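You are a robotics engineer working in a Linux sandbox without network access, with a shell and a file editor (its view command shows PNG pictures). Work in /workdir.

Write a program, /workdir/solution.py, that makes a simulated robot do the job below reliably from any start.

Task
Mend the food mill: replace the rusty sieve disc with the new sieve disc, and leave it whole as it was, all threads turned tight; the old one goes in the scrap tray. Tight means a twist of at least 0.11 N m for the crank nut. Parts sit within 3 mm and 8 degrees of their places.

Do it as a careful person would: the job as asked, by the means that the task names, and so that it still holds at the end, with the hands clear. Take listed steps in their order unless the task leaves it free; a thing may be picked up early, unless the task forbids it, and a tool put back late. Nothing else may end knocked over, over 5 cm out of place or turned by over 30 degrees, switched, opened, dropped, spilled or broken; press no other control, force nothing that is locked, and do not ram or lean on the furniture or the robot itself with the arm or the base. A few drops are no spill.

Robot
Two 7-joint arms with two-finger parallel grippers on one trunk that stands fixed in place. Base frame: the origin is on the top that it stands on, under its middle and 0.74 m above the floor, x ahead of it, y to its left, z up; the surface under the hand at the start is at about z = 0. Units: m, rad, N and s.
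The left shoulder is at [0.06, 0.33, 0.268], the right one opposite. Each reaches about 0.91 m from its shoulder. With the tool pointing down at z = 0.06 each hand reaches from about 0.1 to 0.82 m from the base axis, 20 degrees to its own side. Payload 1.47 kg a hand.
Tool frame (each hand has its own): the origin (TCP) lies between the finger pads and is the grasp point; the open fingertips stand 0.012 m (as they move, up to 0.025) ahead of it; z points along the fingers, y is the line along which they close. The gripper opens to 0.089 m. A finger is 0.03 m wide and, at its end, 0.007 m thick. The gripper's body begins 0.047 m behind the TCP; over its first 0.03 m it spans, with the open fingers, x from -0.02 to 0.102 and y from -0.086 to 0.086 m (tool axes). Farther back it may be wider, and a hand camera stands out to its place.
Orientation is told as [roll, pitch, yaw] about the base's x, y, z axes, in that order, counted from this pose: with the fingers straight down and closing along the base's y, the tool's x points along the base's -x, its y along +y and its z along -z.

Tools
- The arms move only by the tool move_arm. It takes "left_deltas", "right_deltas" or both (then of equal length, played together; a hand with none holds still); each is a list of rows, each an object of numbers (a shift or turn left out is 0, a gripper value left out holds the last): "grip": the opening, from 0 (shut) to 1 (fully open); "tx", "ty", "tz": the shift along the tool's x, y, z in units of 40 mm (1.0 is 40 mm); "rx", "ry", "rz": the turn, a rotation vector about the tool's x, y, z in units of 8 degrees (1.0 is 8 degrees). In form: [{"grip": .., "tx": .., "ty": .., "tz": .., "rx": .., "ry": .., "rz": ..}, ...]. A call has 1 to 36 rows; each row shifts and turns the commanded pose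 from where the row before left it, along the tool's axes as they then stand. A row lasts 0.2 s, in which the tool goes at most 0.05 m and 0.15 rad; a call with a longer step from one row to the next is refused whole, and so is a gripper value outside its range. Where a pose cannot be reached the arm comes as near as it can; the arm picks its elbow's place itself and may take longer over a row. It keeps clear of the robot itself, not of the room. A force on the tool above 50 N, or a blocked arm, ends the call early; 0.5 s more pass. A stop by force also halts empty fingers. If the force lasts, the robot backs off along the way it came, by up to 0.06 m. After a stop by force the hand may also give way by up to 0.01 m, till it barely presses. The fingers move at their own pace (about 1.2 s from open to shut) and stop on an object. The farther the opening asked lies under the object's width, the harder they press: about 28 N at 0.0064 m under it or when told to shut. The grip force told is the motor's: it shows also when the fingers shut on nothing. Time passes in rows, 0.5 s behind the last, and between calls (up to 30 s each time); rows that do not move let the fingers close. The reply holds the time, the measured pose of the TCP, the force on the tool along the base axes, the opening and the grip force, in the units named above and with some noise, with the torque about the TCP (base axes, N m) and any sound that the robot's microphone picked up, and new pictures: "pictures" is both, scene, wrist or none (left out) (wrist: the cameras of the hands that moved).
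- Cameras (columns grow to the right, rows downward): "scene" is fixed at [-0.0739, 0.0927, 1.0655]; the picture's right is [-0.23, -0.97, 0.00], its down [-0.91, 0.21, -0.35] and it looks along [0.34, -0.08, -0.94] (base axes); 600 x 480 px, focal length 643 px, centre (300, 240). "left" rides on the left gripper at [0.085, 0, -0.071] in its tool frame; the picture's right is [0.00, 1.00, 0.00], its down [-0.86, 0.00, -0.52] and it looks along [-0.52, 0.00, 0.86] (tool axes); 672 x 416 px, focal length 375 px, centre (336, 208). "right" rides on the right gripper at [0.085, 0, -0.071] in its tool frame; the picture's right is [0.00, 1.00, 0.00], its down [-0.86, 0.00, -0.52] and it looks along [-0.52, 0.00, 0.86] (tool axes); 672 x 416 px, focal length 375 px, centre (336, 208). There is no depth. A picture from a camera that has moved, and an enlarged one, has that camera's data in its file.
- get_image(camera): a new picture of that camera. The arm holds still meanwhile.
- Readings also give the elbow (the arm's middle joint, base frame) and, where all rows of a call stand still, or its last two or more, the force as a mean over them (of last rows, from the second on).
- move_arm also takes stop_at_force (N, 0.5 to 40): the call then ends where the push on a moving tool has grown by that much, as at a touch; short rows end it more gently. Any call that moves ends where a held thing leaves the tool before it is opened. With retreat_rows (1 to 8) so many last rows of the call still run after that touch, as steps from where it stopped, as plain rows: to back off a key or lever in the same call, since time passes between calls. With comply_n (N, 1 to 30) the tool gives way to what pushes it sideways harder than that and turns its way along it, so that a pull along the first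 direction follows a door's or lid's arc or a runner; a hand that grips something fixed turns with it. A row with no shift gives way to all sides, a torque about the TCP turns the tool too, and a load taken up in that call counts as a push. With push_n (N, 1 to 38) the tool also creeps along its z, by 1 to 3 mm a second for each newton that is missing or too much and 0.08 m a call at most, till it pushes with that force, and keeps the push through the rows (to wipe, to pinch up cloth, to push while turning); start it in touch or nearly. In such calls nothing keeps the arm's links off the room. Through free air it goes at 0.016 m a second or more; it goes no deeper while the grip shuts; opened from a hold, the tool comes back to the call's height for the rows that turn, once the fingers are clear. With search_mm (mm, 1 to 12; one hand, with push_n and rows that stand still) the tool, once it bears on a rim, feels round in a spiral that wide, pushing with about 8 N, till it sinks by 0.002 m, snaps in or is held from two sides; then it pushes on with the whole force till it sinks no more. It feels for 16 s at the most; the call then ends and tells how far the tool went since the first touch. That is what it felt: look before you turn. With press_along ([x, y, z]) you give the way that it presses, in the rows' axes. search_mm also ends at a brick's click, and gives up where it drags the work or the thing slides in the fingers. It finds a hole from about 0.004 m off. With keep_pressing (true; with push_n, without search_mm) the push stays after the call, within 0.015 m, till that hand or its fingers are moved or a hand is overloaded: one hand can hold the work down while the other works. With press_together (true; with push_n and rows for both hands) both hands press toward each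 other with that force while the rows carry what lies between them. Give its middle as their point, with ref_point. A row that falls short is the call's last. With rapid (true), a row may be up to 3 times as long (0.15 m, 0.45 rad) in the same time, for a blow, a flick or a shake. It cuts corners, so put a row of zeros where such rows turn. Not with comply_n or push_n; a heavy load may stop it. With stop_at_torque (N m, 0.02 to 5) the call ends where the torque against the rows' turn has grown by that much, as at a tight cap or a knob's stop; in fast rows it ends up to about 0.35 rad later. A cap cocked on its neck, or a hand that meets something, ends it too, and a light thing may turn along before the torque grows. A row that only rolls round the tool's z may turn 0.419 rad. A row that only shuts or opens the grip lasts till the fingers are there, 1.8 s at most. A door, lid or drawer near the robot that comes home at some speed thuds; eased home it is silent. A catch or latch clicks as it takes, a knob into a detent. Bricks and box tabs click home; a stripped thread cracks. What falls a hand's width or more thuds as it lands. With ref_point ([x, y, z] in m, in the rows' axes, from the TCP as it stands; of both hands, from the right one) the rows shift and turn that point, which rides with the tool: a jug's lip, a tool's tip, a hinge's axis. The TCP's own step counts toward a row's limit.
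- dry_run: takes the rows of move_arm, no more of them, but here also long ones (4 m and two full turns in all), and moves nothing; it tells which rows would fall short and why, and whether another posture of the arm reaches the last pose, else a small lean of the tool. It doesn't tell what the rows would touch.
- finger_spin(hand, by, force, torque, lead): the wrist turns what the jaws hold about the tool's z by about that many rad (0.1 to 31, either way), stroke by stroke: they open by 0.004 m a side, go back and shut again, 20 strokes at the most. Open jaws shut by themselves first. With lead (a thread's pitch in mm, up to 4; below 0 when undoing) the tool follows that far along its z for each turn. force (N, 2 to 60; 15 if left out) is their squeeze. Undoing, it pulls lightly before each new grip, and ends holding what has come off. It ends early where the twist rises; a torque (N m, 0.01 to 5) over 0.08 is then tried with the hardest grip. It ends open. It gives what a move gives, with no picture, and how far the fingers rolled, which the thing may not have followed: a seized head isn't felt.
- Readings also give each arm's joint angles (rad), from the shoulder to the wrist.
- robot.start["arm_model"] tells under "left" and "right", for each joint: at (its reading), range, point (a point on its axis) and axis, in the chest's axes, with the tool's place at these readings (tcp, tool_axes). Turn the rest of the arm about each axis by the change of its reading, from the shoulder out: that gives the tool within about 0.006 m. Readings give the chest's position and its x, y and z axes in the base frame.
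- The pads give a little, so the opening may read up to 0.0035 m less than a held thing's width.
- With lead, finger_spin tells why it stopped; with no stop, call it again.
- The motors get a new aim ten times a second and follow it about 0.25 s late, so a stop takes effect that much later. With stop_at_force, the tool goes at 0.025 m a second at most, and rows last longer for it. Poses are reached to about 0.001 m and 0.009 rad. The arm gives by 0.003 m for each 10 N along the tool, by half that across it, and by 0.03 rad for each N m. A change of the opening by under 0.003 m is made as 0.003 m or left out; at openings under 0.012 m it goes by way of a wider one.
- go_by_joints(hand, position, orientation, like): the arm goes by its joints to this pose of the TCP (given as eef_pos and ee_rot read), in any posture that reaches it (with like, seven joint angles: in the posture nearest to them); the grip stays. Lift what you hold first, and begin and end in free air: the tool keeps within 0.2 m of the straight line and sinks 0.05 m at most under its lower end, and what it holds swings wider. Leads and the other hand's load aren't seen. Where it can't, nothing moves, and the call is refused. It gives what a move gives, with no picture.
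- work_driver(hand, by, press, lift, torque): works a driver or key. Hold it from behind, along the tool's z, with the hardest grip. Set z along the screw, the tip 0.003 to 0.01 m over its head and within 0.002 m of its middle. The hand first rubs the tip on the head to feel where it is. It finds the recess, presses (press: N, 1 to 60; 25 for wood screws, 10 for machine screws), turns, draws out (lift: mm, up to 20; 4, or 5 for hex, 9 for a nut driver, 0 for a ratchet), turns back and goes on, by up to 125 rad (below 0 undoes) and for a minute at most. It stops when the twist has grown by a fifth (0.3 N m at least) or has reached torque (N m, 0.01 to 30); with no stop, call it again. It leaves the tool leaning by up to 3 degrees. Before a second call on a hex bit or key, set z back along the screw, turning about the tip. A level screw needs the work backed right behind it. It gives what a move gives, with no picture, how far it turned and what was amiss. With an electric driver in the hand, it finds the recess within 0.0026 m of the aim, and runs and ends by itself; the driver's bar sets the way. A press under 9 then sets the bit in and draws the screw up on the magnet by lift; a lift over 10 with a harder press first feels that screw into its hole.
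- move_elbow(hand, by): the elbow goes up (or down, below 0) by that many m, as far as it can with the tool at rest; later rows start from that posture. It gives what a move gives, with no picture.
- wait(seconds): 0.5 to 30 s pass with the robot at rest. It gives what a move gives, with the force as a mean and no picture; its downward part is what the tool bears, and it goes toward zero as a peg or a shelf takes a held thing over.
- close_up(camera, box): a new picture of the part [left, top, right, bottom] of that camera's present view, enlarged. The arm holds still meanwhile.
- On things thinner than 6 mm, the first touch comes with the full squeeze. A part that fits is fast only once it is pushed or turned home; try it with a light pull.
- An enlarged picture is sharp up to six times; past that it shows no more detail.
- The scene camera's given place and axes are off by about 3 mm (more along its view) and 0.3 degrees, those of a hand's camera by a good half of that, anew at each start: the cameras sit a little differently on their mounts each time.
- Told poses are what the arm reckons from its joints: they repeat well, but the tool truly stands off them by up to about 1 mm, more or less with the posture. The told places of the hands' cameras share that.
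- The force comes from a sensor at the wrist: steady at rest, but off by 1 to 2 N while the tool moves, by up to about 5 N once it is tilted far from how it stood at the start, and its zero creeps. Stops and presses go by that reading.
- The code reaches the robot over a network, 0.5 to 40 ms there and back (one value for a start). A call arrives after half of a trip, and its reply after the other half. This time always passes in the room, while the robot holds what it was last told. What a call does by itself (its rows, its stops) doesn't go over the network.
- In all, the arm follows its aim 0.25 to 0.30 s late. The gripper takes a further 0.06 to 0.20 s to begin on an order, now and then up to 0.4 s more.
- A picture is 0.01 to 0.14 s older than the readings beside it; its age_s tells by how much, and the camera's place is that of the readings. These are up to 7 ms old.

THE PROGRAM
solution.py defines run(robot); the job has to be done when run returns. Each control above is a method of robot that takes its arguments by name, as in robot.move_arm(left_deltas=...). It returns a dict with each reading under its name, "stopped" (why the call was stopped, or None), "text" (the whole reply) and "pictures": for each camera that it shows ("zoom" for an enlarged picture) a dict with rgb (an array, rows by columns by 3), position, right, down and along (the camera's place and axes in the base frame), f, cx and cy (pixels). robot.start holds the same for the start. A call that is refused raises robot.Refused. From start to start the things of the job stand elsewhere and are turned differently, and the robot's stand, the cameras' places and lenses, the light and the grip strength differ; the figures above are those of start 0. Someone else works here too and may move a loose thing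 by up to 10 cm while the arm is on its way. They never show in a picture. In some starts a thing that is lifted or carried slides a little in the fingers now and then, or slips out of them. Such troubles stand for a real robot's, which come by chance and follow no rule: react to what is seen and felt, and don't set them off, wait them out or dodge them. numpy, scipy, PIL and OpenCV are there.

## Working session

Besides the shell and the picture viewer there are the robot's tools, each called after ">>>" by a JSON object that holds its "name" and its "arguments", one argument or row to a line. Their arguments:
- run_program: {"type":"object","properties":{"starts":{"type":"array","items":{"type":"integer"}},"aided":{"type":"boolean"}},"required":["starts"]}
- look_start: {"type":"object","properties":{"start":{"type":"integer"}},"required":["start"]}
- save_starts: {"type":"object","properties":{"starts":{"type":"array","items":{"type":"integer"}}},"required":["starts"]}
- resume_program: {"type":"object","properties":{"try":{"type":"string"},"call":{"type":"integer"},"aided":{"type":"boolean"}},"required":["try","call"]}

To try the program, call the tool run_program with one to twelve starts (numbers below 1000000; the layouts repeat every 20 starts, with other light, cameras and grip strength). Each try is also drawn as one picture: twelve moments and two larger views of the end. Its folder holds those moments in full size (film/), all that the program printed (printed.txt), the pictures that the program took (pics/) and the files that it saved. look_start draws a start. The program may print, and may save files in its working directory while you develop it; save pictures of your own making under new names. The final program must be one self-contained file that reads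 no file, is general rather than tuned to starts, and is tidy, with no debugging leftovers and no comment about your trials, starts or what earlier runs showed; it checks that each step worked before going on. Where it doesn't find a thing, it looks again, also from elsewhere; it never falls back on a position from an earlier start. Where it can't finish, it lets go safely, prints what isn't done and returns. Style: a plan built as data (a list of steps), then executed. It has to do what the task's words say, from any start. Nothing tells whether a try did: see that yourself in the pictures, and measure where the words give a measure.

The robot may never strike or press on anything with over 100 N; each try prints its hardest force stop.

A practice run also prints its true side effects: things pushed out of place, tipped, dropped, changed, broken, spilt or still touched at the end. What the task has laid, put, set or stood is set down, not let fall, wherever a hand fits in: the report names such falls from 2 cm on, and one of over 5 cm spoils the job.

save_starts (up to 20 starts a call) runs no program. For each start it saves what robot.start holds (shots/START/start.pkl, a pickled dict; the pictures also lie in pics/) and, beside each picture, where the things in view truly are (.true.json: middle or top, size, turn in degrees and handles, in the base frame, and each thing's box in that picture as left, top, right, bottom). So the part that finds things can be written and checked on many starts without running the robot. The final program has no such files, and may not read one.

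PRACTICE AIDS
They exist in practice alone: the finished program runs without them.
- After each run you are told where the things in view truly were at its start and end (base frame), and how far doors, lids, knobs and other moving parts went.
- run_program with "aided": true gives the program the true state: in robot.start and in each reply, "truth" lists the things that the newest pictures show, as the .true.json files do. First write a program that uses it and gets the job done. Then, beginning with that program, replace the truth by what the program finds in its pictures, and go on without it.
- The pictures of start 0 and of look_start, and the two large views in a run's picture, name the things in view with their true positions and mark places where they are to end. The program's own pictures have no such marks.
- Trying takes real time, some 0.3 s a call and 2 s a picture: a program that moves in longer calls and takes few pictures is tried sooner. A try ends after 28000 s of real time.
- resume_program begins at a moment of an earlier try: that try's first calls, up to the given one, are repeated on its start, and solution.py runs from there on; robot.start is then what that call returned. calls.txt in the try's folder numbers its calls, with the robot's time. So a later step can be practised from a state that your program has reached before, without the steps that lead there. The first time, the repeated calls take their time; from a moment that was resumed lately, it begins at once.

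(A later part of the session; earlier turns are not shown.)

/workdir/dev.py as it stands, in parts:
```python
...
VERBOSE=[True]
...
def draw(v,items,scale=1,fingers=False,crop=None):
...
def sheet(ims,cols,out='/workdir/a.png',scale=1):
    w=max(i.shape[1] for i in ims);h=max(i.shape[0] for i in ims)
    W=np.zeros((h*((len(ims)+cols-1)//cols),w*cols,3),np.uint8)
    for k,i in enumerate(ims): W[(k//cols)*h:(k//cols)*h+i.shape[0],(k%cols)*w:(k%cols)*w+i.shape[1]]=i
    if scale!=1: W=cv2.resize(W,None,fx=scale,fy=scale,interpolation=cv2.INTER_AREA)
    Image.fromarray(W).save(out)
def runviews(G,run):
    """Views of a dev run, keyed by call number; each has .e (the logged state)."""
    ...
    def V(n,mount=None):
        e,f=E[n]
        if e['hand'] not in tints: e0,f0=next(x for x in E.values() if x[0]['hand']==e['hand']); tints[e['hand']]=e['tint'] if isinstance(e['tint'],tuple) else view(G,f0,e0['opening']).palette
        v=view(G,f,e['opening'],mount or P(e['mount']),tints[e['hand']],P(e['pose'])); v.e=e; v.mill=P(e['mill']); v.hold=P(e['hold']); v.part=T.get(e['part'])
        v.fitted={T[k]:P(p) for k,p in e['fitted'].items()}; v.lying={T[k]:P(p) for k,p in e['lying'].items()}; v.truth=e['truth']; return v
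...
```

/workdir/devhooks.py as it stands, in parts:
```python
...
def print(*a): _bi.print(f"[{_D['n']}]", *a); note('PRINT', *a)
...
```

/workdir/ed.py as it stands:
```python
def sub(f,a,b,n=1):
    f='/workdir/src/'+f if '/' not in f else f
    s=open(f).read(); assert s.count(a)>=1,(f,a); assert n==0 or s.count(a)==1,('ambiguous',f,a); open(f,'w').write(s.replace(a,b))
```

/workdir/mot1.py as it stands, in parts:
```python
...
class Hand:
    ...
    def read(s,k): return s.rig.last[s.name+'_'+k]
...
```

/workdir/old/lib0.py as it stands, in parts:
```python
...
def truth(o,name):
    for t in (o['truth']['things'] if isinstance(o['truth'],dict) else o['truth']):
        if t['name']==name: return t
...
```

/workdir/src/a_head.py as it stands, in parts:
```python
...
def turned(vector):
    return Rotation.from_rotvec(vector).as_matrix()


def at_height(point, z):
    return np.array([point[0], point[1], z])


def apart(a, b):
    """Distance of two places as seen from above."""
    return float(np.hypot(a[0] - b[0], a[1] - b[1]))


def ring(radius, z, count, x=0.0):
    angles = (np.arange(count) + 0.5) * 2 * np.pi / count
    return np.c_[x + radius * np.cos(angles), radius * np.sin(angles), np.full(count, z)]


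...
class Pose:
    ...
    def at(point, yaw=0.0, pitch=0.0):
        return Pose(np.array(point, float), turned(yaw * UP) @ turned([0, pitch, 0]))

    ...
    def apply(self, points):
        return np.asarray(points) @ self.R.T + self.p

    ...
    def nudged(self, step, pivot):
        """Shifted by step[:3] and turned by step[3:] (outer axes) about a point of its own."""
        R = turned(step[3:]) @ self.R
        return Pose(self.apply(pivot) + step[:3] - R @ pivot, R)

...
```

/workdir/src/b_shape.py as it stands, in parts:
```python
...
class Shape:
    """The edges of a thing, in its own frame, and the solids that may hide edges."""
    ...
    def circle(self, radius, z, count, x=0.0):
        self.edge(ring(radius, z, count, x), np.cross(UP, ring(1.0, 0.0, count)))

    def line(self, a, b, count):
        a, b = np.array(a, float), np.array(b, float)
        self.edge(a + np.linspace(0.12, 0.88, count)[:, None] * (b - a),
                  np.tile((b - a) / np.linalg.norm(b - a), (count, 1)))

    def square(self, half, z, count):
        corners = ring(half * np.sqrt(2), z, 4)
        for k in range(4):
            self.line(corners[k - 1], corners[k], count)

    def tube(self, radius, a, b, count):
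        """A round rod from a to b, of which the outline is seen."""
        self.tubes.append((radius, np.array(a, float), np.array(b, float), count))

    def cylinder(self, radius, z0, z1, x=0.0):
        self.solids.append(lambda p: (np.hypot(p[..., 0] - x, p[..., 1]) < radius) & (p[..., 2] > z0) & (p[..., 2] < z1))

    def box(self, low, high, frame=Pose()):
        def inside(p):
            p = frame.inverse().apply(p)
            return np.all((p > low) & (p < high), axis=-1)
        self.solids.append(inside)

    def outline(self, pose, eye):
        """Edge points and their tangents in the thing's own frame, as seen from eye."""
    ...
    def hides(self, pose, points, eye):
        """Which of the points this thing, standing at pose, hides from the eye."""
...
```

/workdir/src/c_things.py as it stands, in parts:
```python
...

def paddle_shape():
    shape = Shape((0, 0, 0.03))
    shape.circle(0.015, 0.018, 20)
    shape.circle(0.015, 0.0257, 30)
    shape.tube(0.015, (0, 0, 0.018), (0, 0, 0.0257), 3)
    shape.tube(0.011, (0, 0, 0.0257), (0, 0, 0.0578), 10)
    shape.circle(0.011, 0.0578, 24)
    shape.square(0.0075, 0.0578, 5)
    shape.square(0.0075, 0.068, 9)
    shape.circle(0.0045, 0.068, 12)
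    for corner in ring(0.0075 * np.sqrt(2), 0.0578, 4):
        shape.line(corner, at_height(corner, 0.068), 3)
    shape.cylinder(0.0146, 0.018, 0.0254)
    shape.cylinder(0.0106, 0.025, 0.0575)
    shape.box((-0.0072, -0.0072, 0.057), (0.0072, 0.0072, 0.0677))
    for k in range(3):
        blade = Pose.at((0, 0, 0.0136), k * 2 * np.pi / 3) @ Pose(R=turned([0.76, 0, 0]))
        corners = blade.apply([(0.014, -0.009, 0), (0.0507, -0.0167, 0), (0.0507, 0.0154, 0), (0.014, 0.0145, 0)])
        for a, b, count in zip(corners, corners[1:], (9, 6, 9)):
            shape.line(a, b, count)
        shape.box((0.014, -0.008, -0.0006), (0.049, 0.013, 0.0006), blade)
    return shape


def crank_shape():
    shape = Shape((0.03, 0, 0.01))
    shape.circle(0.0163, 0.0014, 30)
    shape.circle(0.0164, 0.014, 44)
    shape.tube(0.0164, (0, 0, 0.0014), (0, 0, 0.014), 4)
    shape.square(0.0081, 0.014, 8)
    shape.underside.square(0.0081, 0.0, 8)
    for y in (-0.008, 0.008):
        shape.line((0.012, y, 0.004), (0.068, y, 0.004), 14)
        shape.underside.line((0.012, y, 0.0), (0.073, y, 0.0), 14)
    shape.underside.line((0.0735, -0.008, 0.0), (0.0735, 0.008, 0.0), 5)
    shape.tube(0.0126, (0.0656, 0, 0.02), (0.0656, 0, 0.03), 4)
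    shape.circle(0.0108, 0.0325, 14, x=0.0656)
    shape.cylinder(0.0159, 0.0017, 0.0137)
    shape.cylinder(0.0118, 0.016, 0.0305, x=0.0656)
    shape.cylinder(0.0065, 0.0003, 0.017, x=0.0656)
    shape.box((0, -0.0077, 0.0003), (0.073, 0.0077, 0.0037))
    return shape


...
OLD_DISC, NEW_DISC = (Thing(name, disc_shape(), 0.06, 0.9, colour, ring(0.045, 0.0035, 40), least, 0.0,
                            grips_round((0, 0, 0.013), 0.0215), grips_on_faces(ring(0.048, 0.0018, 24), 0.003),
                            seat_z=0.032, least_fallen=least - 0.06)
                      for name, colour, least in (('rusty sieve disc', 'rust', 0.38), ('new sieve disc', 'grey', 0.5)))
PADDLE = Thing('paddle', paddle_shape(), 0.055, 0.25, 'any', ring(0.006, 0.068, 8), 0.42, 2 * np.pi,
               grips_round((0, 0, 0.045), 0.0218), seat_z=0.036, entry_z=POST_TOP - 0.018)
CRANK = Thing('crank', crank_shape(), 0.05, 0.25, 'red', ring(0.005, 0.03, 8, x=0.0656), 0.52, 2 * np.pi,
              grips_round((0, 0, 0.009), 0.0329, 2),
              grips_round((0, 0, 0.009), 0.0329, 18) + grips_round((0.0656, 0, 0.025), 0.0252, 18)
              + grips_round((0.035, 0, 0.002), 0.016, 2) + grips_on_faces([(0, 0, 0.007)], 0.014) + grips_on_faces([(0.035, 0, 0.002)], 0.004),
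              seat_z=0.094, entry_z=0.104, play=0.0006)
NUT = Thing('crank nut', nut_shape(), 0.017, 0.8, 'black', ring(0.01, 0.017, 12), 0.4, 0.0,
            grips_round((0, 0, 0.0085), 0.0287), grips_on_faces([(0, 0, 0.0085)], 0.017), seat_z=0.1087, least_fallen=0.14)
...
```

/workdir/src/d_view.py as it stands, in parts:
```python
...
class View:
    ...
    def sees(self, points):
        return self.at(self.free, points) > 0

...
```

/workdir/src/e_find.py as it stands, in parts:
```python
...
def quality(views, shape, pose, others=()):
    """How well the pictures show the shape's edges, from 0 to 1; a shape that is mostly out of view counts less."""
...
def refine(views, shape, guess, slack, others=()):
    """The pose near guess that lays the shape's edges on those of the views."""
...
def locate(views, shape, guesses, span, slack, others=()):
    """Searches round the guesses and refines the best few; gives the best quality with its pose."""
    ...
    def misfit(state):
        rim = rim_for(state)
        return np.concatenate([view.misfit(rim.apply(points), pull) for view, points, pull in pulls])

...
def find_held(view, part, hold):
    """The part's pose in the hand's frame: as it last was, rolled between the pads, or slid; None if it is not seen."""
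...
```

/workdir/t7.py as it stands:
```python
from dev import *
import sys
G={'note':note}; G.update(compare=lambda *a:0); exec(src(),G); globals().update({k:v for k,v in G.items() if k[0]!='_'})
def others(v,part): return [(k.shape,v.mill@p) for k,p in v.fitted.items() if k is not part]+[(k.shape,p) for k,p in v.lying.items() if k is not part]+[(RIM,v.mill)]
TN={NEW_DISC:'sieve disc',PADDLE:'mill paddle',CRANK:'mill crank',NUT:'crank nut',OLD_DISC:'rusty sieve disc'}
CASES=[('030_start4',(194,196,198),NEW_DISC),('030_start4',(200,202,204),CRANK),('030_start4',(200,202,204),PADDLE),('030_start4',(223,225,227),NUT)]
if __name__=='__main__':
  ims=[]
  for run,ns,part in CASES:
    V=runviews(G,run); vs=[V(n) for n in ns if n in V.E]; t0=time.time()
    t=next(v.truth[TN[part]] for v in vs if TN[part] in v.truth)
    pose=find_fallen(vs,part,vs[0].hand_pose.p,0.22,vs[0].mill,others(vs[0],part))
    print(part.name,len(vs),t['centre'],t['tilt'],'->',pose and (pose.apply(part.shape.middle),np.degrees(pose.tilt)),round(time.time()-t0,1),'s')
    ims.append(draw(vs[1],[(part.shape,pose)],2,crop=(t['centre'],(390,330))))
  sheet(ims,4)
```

View /workdir/a.png

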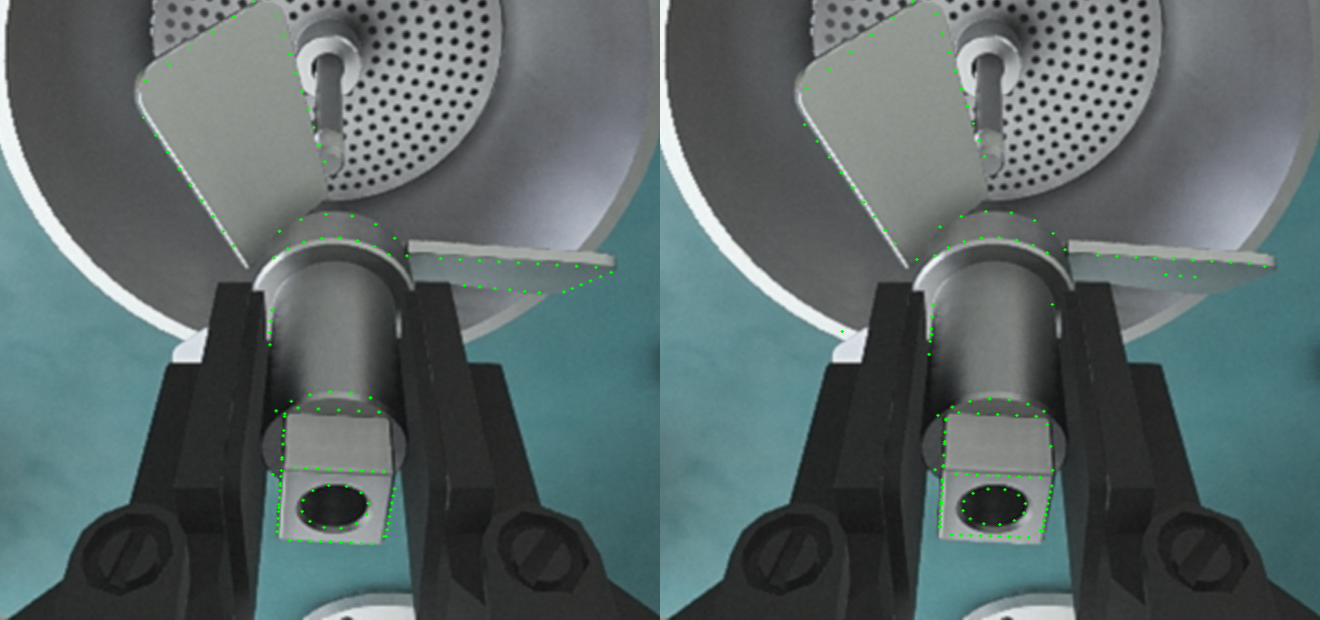

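```bash
cd /workdir && export OMP_NUM_THREADS=1 OPENBLAS_NUM_THREADS=1; cat > t13.py <<'E'
# refit of the paddle's dimensions on logged close views
from t7 import *
import re
VERBOSE[0]=False
P0=dict(half=.0075,top=.068,sh=.0578,bore=.0045,shaft=.011,cr=.015,cz0=.018,cz1=.0257,bz=.0136,bt=.76,x0=.014,x1=.0507,lo0=-.009,lo1=-.0167,up0=.0145,up1=.0154,th=0.001)
K=list(P0)
def mk(x):
    g=dict(zip(K,x)); globals().update({'_'+k:v for k,v in g.items()})
    s=Shape((0,0,.03)); s.circle(_cr,_cz0,20); s.circle(_cr,_cz1,30); s.tube(_cr,(0,0,_cz0),(0,0,_cz1),3); s.tube(_shaft,(0,0,_cz1),(0,0,_sh),10); s.circle(_shaft,_sh,24)
    s.square(_half,_sh,5); s.square(_half,_top,9); s.circle(_bore,_top,12)
    for c in ring(_half*2**.5,_sh,4): s.line(c,at_height(c,_top),3)
    s.cylinder(_cr-.0004,_cz0,_cz1-.0003); s.cylinder(_shaft-.0004,.025,_sh-.0003); s.box((.0003-_half,)*2+(.057,),(_half-.0003,)*2+(_top-.0003,))
    for k in range(3):
        b=Pose.at((0,0,_bz),k*2*np.pi/3)@Pose(R=turned([_bt,0,0]))
        for z in (-_th,_th):
            c=b.apply([(_x0,_lo0,z),(_x1,_lo1,z),(_x1,_up1,z),(_x0,_up0,z)])
            for a,bb,n in zip(c,c[1:],(7,5,7)): s.line(a,bb,n)
        s.box((_x0,-.008,-_th+.0002),(_x1-.0006,.014,_th-.0002),b)
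    return s
def load():
    D=[]
    for f in sorted(glob.glob('runs/03[57]*/log.txt')):
        run=f[5:-8]; V=runviews(G,run); txt=open(f).read()
        for m in re.finditer(r'\[(\d+) \d+s\] (held|near|standing) paddle',txt):
            n=int(m[1])
            if n not in V.E: continue
            v=V(n); t=v.truth.get('mill paddle')
            if not t or t['tilt']>0: continue
            if m[2]=='held':
                if v.hold.tilt>0.02: continue
                D.append((run,n,'held',v,v.hand_pose@v.hold,()))
            elif m[2]=='standing' or PADDLE in v.lying:
                if PADDLE in v.lying and apart(v.lying[PADDLE].p,t['centre'])<.015 and not v.part: D.append((run,n,m[2],v,v.lying[PADDLE],()))
    return D
if __name__=='__main__':
    D=load(); print(len(D),[sum(d[2]==k for d in D) for k in ('held','near','standing')])
    x=np.array(list(P0.values())); poses=[d[4] for d in D]
    for it,reach in enumerate((3,3,2,2,2,1.5,1.5)):
        s=mk(x); H=np.zeros((len(x),)*2); g=np.zeros(len(x)); Q=[]
        S=[mk(x+1e-5*e) for e in np.eye(len(x))]
        for i,(run,n,kind,v,p0,o) in enumerate(D):
            slack=np.array((.003,.003,.0003,.003,.003,.05))
            p=poses[i]=refine([v],s,Pose(at_height(poses[i].p,p0.p[2]),Pose.at(p0.p,poses[i].yaw).R),slack); Q.append(quality([v],s,p))
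            pts,tg=s.outline(p,v.camera.p); keep=v.sees(p.apply(pts)); keep[keep]=~s.hides(p,p.apply(pts[keep]),v.camera.p)
            pull=v.pull(p.apply(pts[keep]),tg[keep]@p.R.T,reach); r=v.misfit(p.apply(pts[keep]),pull)
            J=np.array([(v.misfit(p.apply(q.outline(p,v.camera.p)[0][keep]),pull)-r)/1e-5 for q in S]).T
            A=np.array([(v.misfit(p.nudged(1e-5*e,s.middle).apply(pts[keep]),pull)-r)/1e-5 for e in np.eye(6)]).T
            M=np.eye(len(r))-A@np.linalg.solve(A.T@A+np.diag(1/slack**2),A.T)
            H+=J.T@M@J; g+=J.T@M@r
        x=x-np.linalg.solve(H+np.diag([1/(.0003 if k!='bt' else .02)**2 for k in K]),g)
        print(it,round(np.mean(Q),3),' '.join(f'{k}={a*1e3:.2f}' for k,a in zip(K,x)))
    s=mk(x); sel=[i for i,d in enumerate(D) if d[2]=='held'][::5][:4]+[i for i,d in enumerate(D) if d[2]=='near'][:2]
    sheet([draw(D[i][3],[(s,poses[i])],2,crop=(poses[i].apply([0,0,.035]),(620,600))) for i in sel],3,scale=.75)
E
time python3 t13.py
```

```text
89 [35, 18, 36]
0 0.587 half=7.39 top=68.12 sh=57.83 bore=4.46 shaft=10.93 cr=14.93 cz0=17.51 cz1=25.72 bz=13.38 bt=748.79 x0=14.15 x1=50.88 lo0=-8.22 lo1=-17.17 up0=14.90 up1=15.65 th=0.62
1 0.641 half=7.33 top=68.19 sh=57.84 bore=4.45 shaft=10.91 cr=14.91 cz0=17.30 cz1=25.70 bz=13.07 bt=745.50 x0=14.29 x1=51.06 lo0=-7.62 lo1=-17.32 up0=15.20 up1=15.97 th=0.26
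2 0.683 half=7.32 top=68.19 sh=57.81 bore=4.44 shaft=10.93 cr=14.93 cz0=17.24 cz1=25.69 bz=12.94 bt=747.38 x0=14.33 x1=51.14 lo0=-7.46 lo1=-17.38 up0=15.30 up1=16.01 th=0.08
3 0.691 half=7.31 top=68.17 sh=57.78 bore=4.43 shaft=10.93 cr=14.95 cz0=17.19 cz1=25.66 bz=12.84 bt=748.17 x0=14.34 x1=51.21 lo0=-7.42 lo1=-17.41 up0=15.35 up1=16.01 th=0.02
4 0.693 half=7.30 top=68.15 sh=57.76 bore=4.43 shaft=10.94 cr=14.95 cz0=17.14 cz1=25.62 bz=12.77 bt=748.45 x0=14.34 x1=51.28 lo0=-7.42 lo1=-17.43 up0=15.37 up1=16.00 th=0.01
5 0.699 half=7.30 top=68.13 sh=57.72 bore=4.43 shaft=10.95 cr=14.97 cz0=17.12 cz1=25.59 bz=12.76 bt=748.29 x0=14.34 x1=51.33 lo0=-7.44 lo1=-17.50 up0=15.35 up1=15.93 th=0.00
6 0.7 half=7.30 top=68.11 sh=57.70 bore=4.43 shaft=10.95 cr=14.98 cz0=17.09 cz1=25.56 bz=12.75 bt=748.11 x0=14.33 x1=51.37 lo0=-7.46 lo1=-17.56 up0=15.34 up1=15.86 th=0.00
real	0m23.852s
user	0m22.301s
sys	0m1.042s
```

View /workdir/a.png

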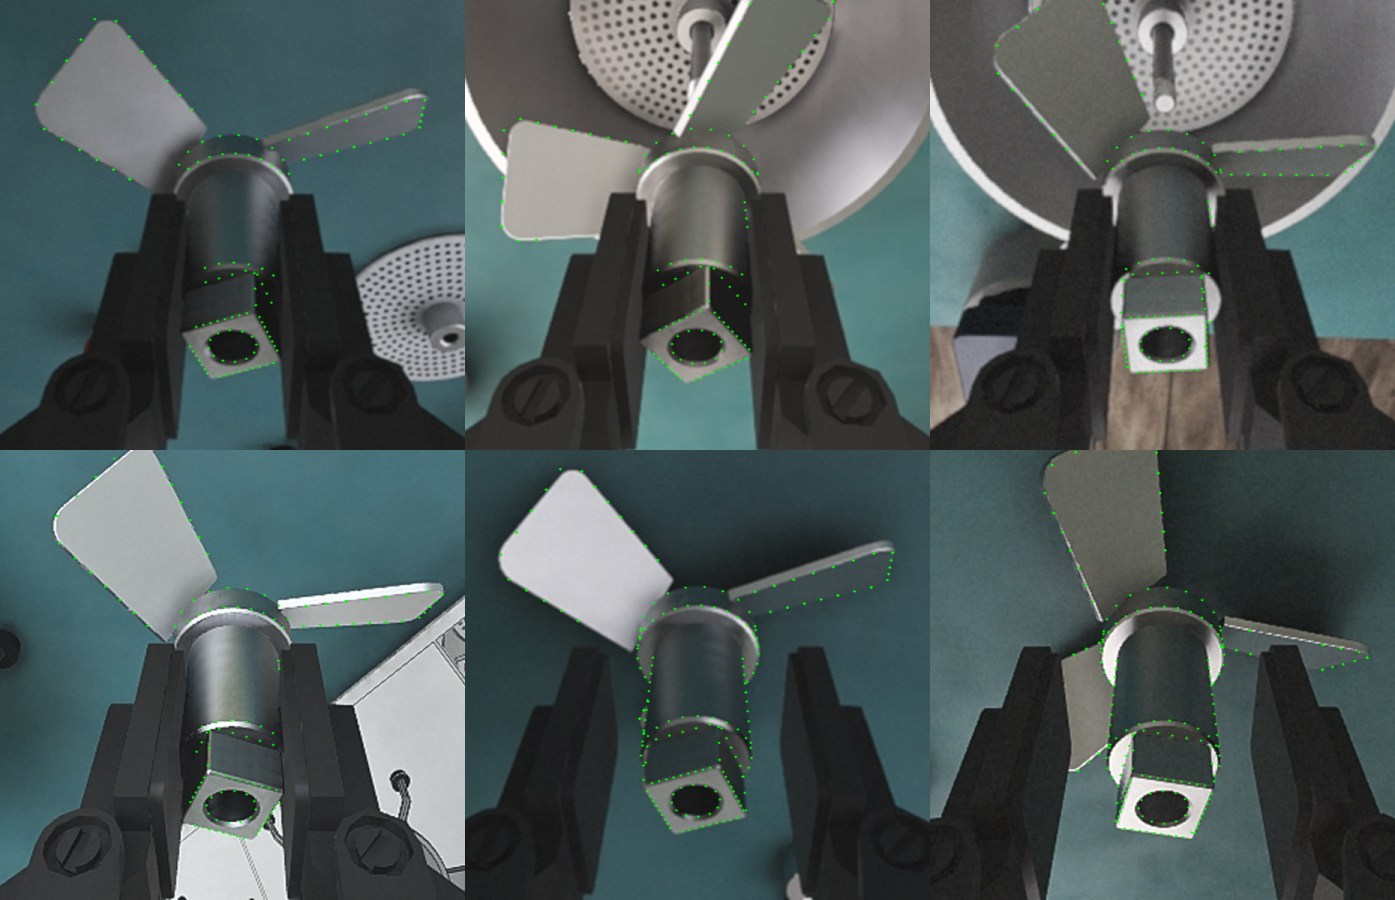

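```bash
cd /workdir && export OMP_NUM_THREADS=1 OPENBLAS_NUM_THREADS=1; sed -i 's/^P0=.*/P0=dict(half=.0073,top=.0681,sh=.0577,bore=.00443,shaft=.011,cr=.015,cz0=.017,cz1=.0256,bz=.0128,bt=.748,x0=.0143,x1=.0512,lo0=-.0085,lo1=-.0165,up0=.0145,up1=.016,th=0.0015)/; s/enumerate((3,3,2,2,2,1.5,1.5))/enumerate((2,2,2,2,2,2,1.5,1.5,1.5,1.5))/' t13.py && python3 t13.py | cut -c1-220 | sed -n '1p;3p;6p;$p'
```

```text
89 [35, 18, 36]
1 0.636 half=7.30 top=68.13 sh=57.76 bore=4.43 shaft=10.93 cr=14.94 cz0=17.09 cz1=25.65 bz=11.98 bt=739.03 x0=14.48 x1=51.31 lo0=-7.54 lo1=-16.72 up0=15.49 up1=16.11 th=1.20
4 0.671 half=7.30 top=68.12 sh=57.73 bore=4.43 shaft=10.93 cr=14.94 cz0=17.08 cz1=25.61 bz=11.34 bt=740.27 x0=14.66 x1=51.49 lo0=-6.80 lo1=-16.94 up0=16.04 up1=16.40 th=1.11
9 0.677 half=7.29 top=68.06 sh=57.61 bore=4.43 shaft=10.96 cr=14.98 cz0=16.90 cz1=25.42 bz=11.03 bt=740.86 x0=14.72 x1=51.64 lo0=-6.60 lo1=-17.08 up0=16.16 up1=16.47 th=1.13
```

View /workdir/a.png

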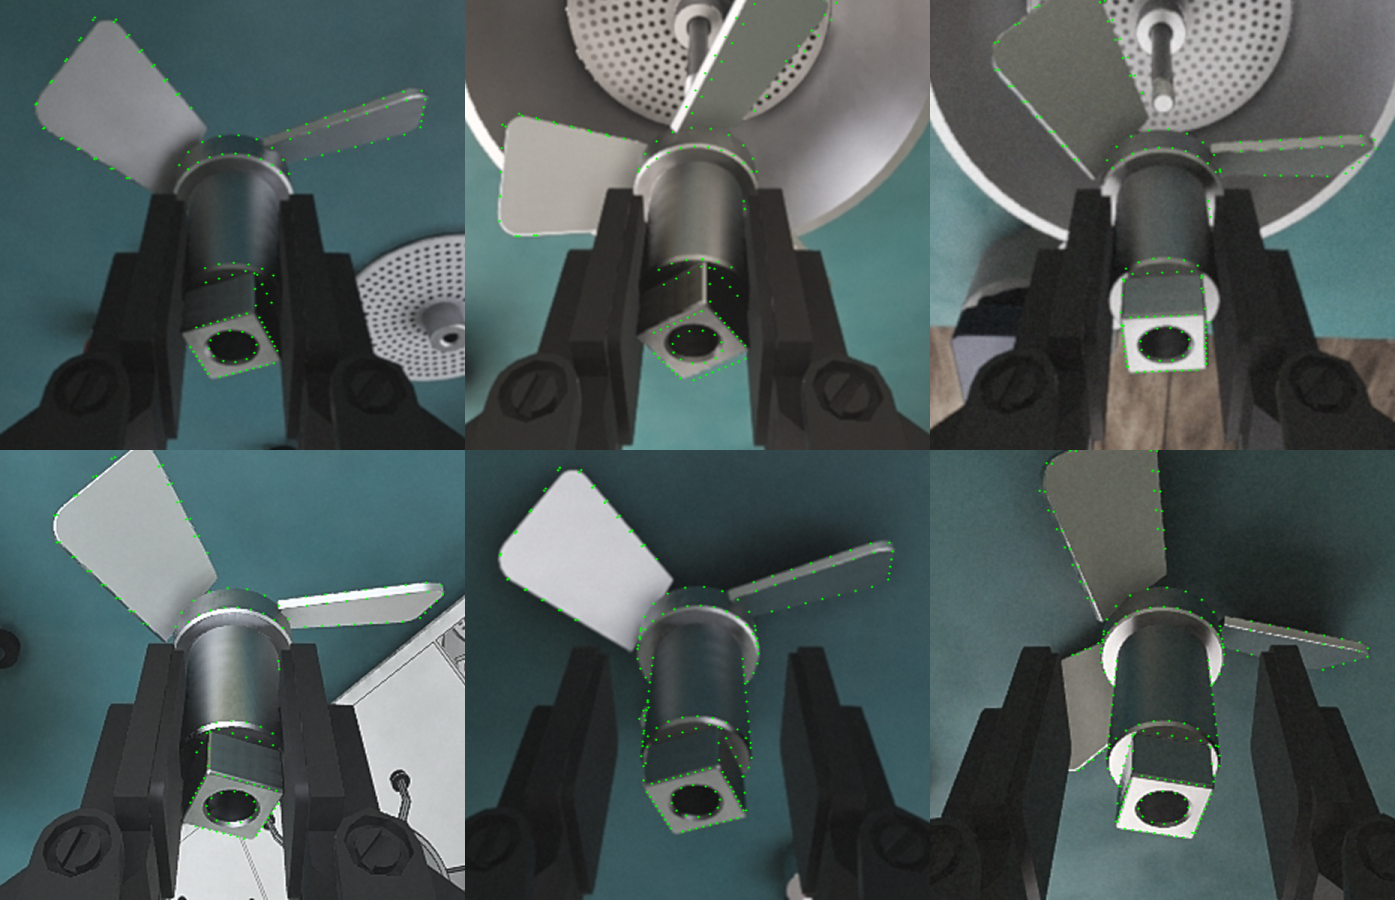

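```bash
cd /workdir && export OMP_NUM_THREADS=1 OPENBLAS_NUM_THREADS=1; cat > t14.py <<'E'
from t13 import *
import multiprocessing as mp
thin=[7.30,68.1,57.72,4.43,10.95,14.97,17.1,25.6,12.76,748,14.34,51.33,-7.44,-17.5,15.35,15.93,0.0]
thick=[7.30,68.1,57.73,4.43,10.95,14.95,17.08,25.6,11.34,740,14.66,51.49,-6.8,-16.94,16.04,16.4,1.15]
C=[]
for f in sorted(glob.glob('runs/03[5-7]*/log.txt')):
    C+=[(f[5:-8],int(m[1])) for m in re.finditer(r'\[(\d+) \d+s\] held paddle',open(f).read())]
def one(c):
    V=runviews(G,c[0]); v=V(c[1]); t=v.truth.get('mill paddle'); out=[]
    if not t: return c,None
    for sh in (PADDLE.shape,mk(np.array(thin)/1e3),mk(np.array(thick)/1e3)):
        L=[]; G['note']=lambda *a:L.append(a)
        h=find_held(v,replace(PADDLE,shape=sh),v.hold)
        if h is None: out.append(None); continue
        p=v.hand_pose@h; cl=p.apply(PADDLE.shape.cloud)
        out.append((L[0][2],L[0][6],np.degrees(p.tilt)-t['tilt'],(p.apply([.009,0,.034])-t['centre'])*1e3,(L[0][7]-L[0][3])[2],np.degrees(np.linalg.norm(np.radians(L[0][8]-L[0][4])))))
    return c,out,t['tilt']
with mp.Pool(2) as p: R=p.map(one,C)
for k,name in enumerate(('old','thin','thick')):
    A=[(r[0],r[1][k]) for r in R if r[1] and r[1][k] and r[2]<2]
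    d=np.array([a[1]-a[0] for _,a in A]); print(name,len(A),'q',np.mean([a[0] for _,a in A]).round(3),'slid-nom',np.sort(d)[-6:].round(2),'tilt err',np.sort([abs(a[2]) for _,a in A])[-5:].round(1),'z err',np.sort([abs(a[3][2]) for _,a in A])[-5:].round(1),'dz',np.percentile([a[4] for _,a in A],[5,50,95]).round(1),'dlean',np.percentile([a[5] for _,a in A],[50,90,100]).round(1))
E
time python3 t14.py
```

```text
Traceback (most recent call last):
  File "/workdir/t14.py", line 21, in <module>
    d=np.array([a[1]-a[0] for _,a in A]); print(name,len(A),'q',np.mean([a[0] for _,a in A]).round(3),'slid-nom',np.sort(d)[-6:].round(2),'tilt err',np.sort([abs(a[2]) for _,a in A])[-5:].round(1),'z err',np.sort([abs(a[3][2]) for _,a in A])[-5:].round(1),'dz',np.percentile([a[4] for _,a in A],[5,50,95]).round(1),'dlean',np.percentile([a[5] for _,a in A],[50,90,100]).round(1))
                ~~~~^~~~~
TypeError: unsupported operand type(s) for -: 'str' and 'float'

real	0m56.728s
user	1m46.448s
sys	0m0.676s
```

```bash
cd /workdir && export OMP_NUM_THREADS=1 OPENBLAS_NUM_THREADS=1; sed -i 's/out.append((L\[0\]\[2\],L\[0\]\[6\]/out.append((L[0][2],L[0][7]/; s/(L\[0\]\[7\]-L\[0\]\[3\])\[2\]/(L[0][8]-L[0][3])[2]/; s/L\[0\]\[8\]-L\[0\]\[4\]/L[0][9]-L[0][4]/' t14.py; time python3 t14.py
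```

```text
old 43 q 0.617 slid-nom [0.03 0.03 0.05 0.09 0.11 0.24] tilt err [1.  1.2 1.4 1.4 5.4] z err [0.8 0.8 2.1 2.9 3.6] dz [-7.   0.   1.1] dlean [0.4 2.7 8.2]
thin 43 q 0.662 slid-nom [0.01 0.01 0.01 0.06 0.08 0.28] tilt err [0.8 0.8 0.8 0.9 1. ] z err [0.7 0.7 0.8 1.8 1.9] dz [-1.3  0.   0.9] dlean [0.3 0.7 1.1]
thick 43 q 0.642 slid-nom [0.01 0.01 0.01 0.01 0.09 0.15] tilt err [0.7 0.8 0.9 0.9 1. ] z err [0.7 0.7 0.7 0.8 1.5] dz [-5.1 -0.2  0.6] dlean [0.3 1.6 7.3]
real	0m59.803s
user	1m51.887s
sys	0m0.746s
```

```bash
cd /workdir && export OMP_NUM_THREADS=1 OPENBLAS_NUM_THREADS=1; python3 - <<'E'
from ed import sub
s=open('src/c_things.py').read()
a=s.index('def paddle_shape'); b=s.index('def crank_shape')
s=s[:a]+'''def paddle_shape():
    shape = Shape((0, 0, 0.03))
    shape.circle(0.015, 0.0171, 20)
    shape.circle(0.015, 0.0256, 30)
    shape.tube(0.015, (0, 0, 0.0171), (0, 0, 0.0256), 3)
    shape.tube(0.01095, (0, 0, 0.0256), (0, 0, 0.0577), 10)
    shape.circle(0.01095, 0.0577, 24)
    shape.square(0.0073, 0.0577, 5)
    shape.square(0.0073, 0.0681, 9)
    shape.circle(0.00443, 0.0681, 12)
    for corner in ring(0.0073 * np.sqrt(2), 0.0577, 4):
        shape.line(corner, at_height(corner, 0.0681), 3)
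    shape.cylinder(0.0146, 0.0171, 0.0253)
    shape.cylinder(0.0106, 0.025, 0.0574)
    shape.box((-0.007, -0.007, 0.057), (0.007, 0.007, 0.0678))
    for k in range(3):
        blade = Pose.at((0, 0, 0.0128), k * 2 * np.pi / 3) @ Pose(R=turned([0.748, 0, 0]))
        corners = blade.apply([(0.0143, -0.0074, 0), (0.0513, -0.0175, 0), (0.0513, 0.0159, 0), (0.0143, 0.0153, 0)])
        for a, b, count in zip(corners, corners[1:], (12, 9, 12)):
            shape.line(a, b, count)
        shape.box((0.0143, -0.007, -0.0006), (0.05, 0.014, 0.0006), blade)
    return shape


'''+s[b:]
open('src/c_things.py','w').write(s)
E
cat > t15.py <<'E'
# refit of crank, nut, disc on logged close views
from t7 import *
import re
VERBOSE[0]=False
def crank(g):
    s=Shape((.03,0,.01)); s.circle(g['r0'],g['z0'],30); s.circle(g['r'],g['z'],44); s.tube(g['rt'],(0,0,g['z0']),(0,0,g['z']),4); s.square(g['half'],g['z'],8)
    for y in (-g['aw'],g['aw']): s.line((.012,y,g['az']),(.068,y,g['az']),14)
    s.tube(g['kr'],(g['kx'],0,.02),(g['kx'],0,.03),4); s.circle(g['kr2'],g['kz'],14,x=g['kx'])
    s.solids=CRANK.shape.solids; return s
def nut(g):
    s=Shape((0,0,.0085)); s.circle(g['r'],g['z'],40); s.circle(g['r0'],g['z0'],24); s.circle(g['bore'],g['zb'],12); s.tube(g['rt'],(0,0,.0036),(0,0,.017),5); s.circle(g['r1'],g['z1'],24)
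    s.solids=NUT.shape.solids; return s
def disc(g):
    s=Shape((0,0,.008)); s.circle(g['R'],g['t'],90); s.circle(g['r'],g['t2'],16); s.circle(g['r'],g['z'],24); s.circle(g['bore'],g['z'],12); s.tube(g['r'],(0,0,.0035),(0,0,.02),4)
    s.solids=NEW_DISC.shape.solids; return s
M={'crank':(CRANK,crank,dict(r0=.0163,z0=.0014,r=.0164,z=.014,rt=.0164,half=.0081,aw=.008,az=.004,kr=.0126,kx=.0656,kr2=.0108,kz=.0325)),
   'nut':(NUT,nut,dict(r=.0143,z=.017,r0=.0143,z0=.0036,bore=.0043,zb=.016,rt=.0146,r1=.012,z1=0.0)),
   'disc':(NEW_DISC,disc,dict(R=.0589,t=.0035,r=.011,t2=.0035,z=.02,bore=.0045))}
part,mk0,P0=M[sys.argv[1]]; K=list(P0); mk=lambda x:mk0(dict(zip(K,x))); D=[]
for f in sorted(glob.glob('runs/03[57]*/log.txt')):
    run=f[5:-8]; V=runviews(G,run)
    for m in re.finditer(r'\[(\d+) \d+s\] (held|near|standing) %s [\d\[]'%part.name,open(f).read()):
        n=int(m[1])
        if n not in V.E: continue
        v=V(n); t=v.truth.get(TN[part])
        if not t or t['tilt']>0: continue
        if m[2]=='held':
            p=v.hand_pose@v.hold
            if p.tilt<0.02 and abs(p.apply(part.shape.cloud)[:,2].max()+p.p[2]-2*t['centre'][2])<.003: D.append((m[2],v,p))
        elif part in v.lying and apart(v.lying[part].apply(part.shape.middle),t['centre'])<.006 and not v.part and v.hand_pose.p[2]<.12: D.append((m[2],v,v.lying[part]))
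print(len(D),[sum(d[0]==k for d in D) for k in ('held','near','standing')])
x=np.array(list(P0.values())); slack=np.array((.003,.003,.0002,.003,.003,.05))
poses=[locate([v],part.shape,[p],(.004,.004,0),slack)[1] for _,v,p in D]
for it,reach in enumerate((3,2,2,2,1.5,1.5,1.5)):
    s=mk(x); H=np.zeros((len(x),)*2); g=np.zeros(len(x)); Q=[]; S=[mk(x+1e-5*e) for e in np.eye(len(x))]
    for i,(kind,v,p0) in enumerate(D):
        p=poses[i]=refine([v],s,Pose.at(at_height(poses[i].p,p0.p[2]),poses[i].yaw),slack); Q.append(quality([v],s,p))
        pts,tg=s.outline(p,v.camera.p); keep=v.sees(p.apply(pts)); keep[keep]=~s.hides(p,p.apply(pts[keep]),v.camera.p)
        pull=v.pull(p.apply(pts[keep]),tg[keep]@p.R.T,reach); r=v.misfit(p.apply(pts[keep]),pull)
        J=np.array([(v.misfit(p.apply(q.outline(p,v.camera.p)[0][keep]),pull)-r)/1e-5 for q in S]).T
        A=np.array([(v.misfit(p.nudged(1e-5*e,s.middle).apply(pts[keep]),pull)-r)/1e-5 for e in np.eye(6)]).T
        Mx=np.eye(len(r))-A@np.linalg.solve(A.T@A+np.diag(1/slack**2),A.T); H+=J.T@Mx@J; g+=J.T@Mx@r
    x=x-np.linalg.solve(H+np.eye(len(x))/.0003**2,g)
    if it in (0,3,6): print(it,round(np.mean(Q),3),' '.join(f'{k}={a*1e3:.2f}' for k,a in zip(K,x)))
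s=mk(x); sel=[i for i,d in enumerate(D) if d[0]=='held'][::5][:3]+[i for i,d in enumerate(D) if d[0]=='near'][:1]
sc,w=(2,(500,420)) if part is not NUT else (3,(500,420))
sheet([draw(D[i][1],[(s,poses[i])],sc,crop=(poses[i].apply([0,0,.01]),w)) for i in sel],4,out=f'/workdir/{sys.argv[1]}.png',scale=.7)
E
python3 t15.py crank & python3 t15.py nut > n.txt; wait; cat n.txt; python3 t15.py disc; python3 -c "
from PIL import Image; import numpy as np
Image.fromarray(np.vstack([np.array(Image.open(f'/workdir/{n}.png')) for n in ('crank','nut','disc')])).save('/workdir/a.png')"; rm n.txt crank.png nut.png disc.png
```

```text
69 [14, 18, 37]
0 0.808 r0=16.38 z0=1.33 r=16.34 z=14.03 rt=16.26 half=7.97 aw=7.99 az=3.92 kr=12.75 kx=65.99 kr2=11.42 kz=32.85
3 0.822 r0=16.42 z0=1.43 r=16.34 z=14.06 rt=16.26 half=7.95 aw=8.00 az=3.98 kr=12.80 kx=66.31 kr2=11.87 kz=32.48
6 0.822 r0=16.40 z0=1.48 r=16.34 z=14.11 rt=16.28 half=7.94 aw=8.01 az=3.99 kr=12.81 kx=66.47 kr2=12.05 kz=32.18
73 [25, 16, 32]
0 0.652 r=14.44 z=16.67 r0=14.43 z0=3.55 bore=4.34 zb=15.70 rt=14.73 r1=12.65 z1=0.67
3 0.649 r=14.50 z=16.31 r0=14.57 z0=3.30 bore=4.35 zb=15.32 rt=14.88 r1=13.59 z1=1.67
6 0.65 r=14.50 z=16.23 r0=14.60 z0=3.22 bore=4.34 zb=15.23 rt=14.93 r1=13.97 z1=2.14
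48 [15, 17, 16]
0 0.791 R=58.98 t=3.37 r=10.90 t2=3.62 z=20.00 bore=4.39
3 0.801 R=59.02 t=3.33 r=10.88 t2=3.90 z=19.98 bore=4.34
6 0.801 R=59.00 t=3.37 r=10.89 t2=4.00 z=20.01 bore=4.31
```

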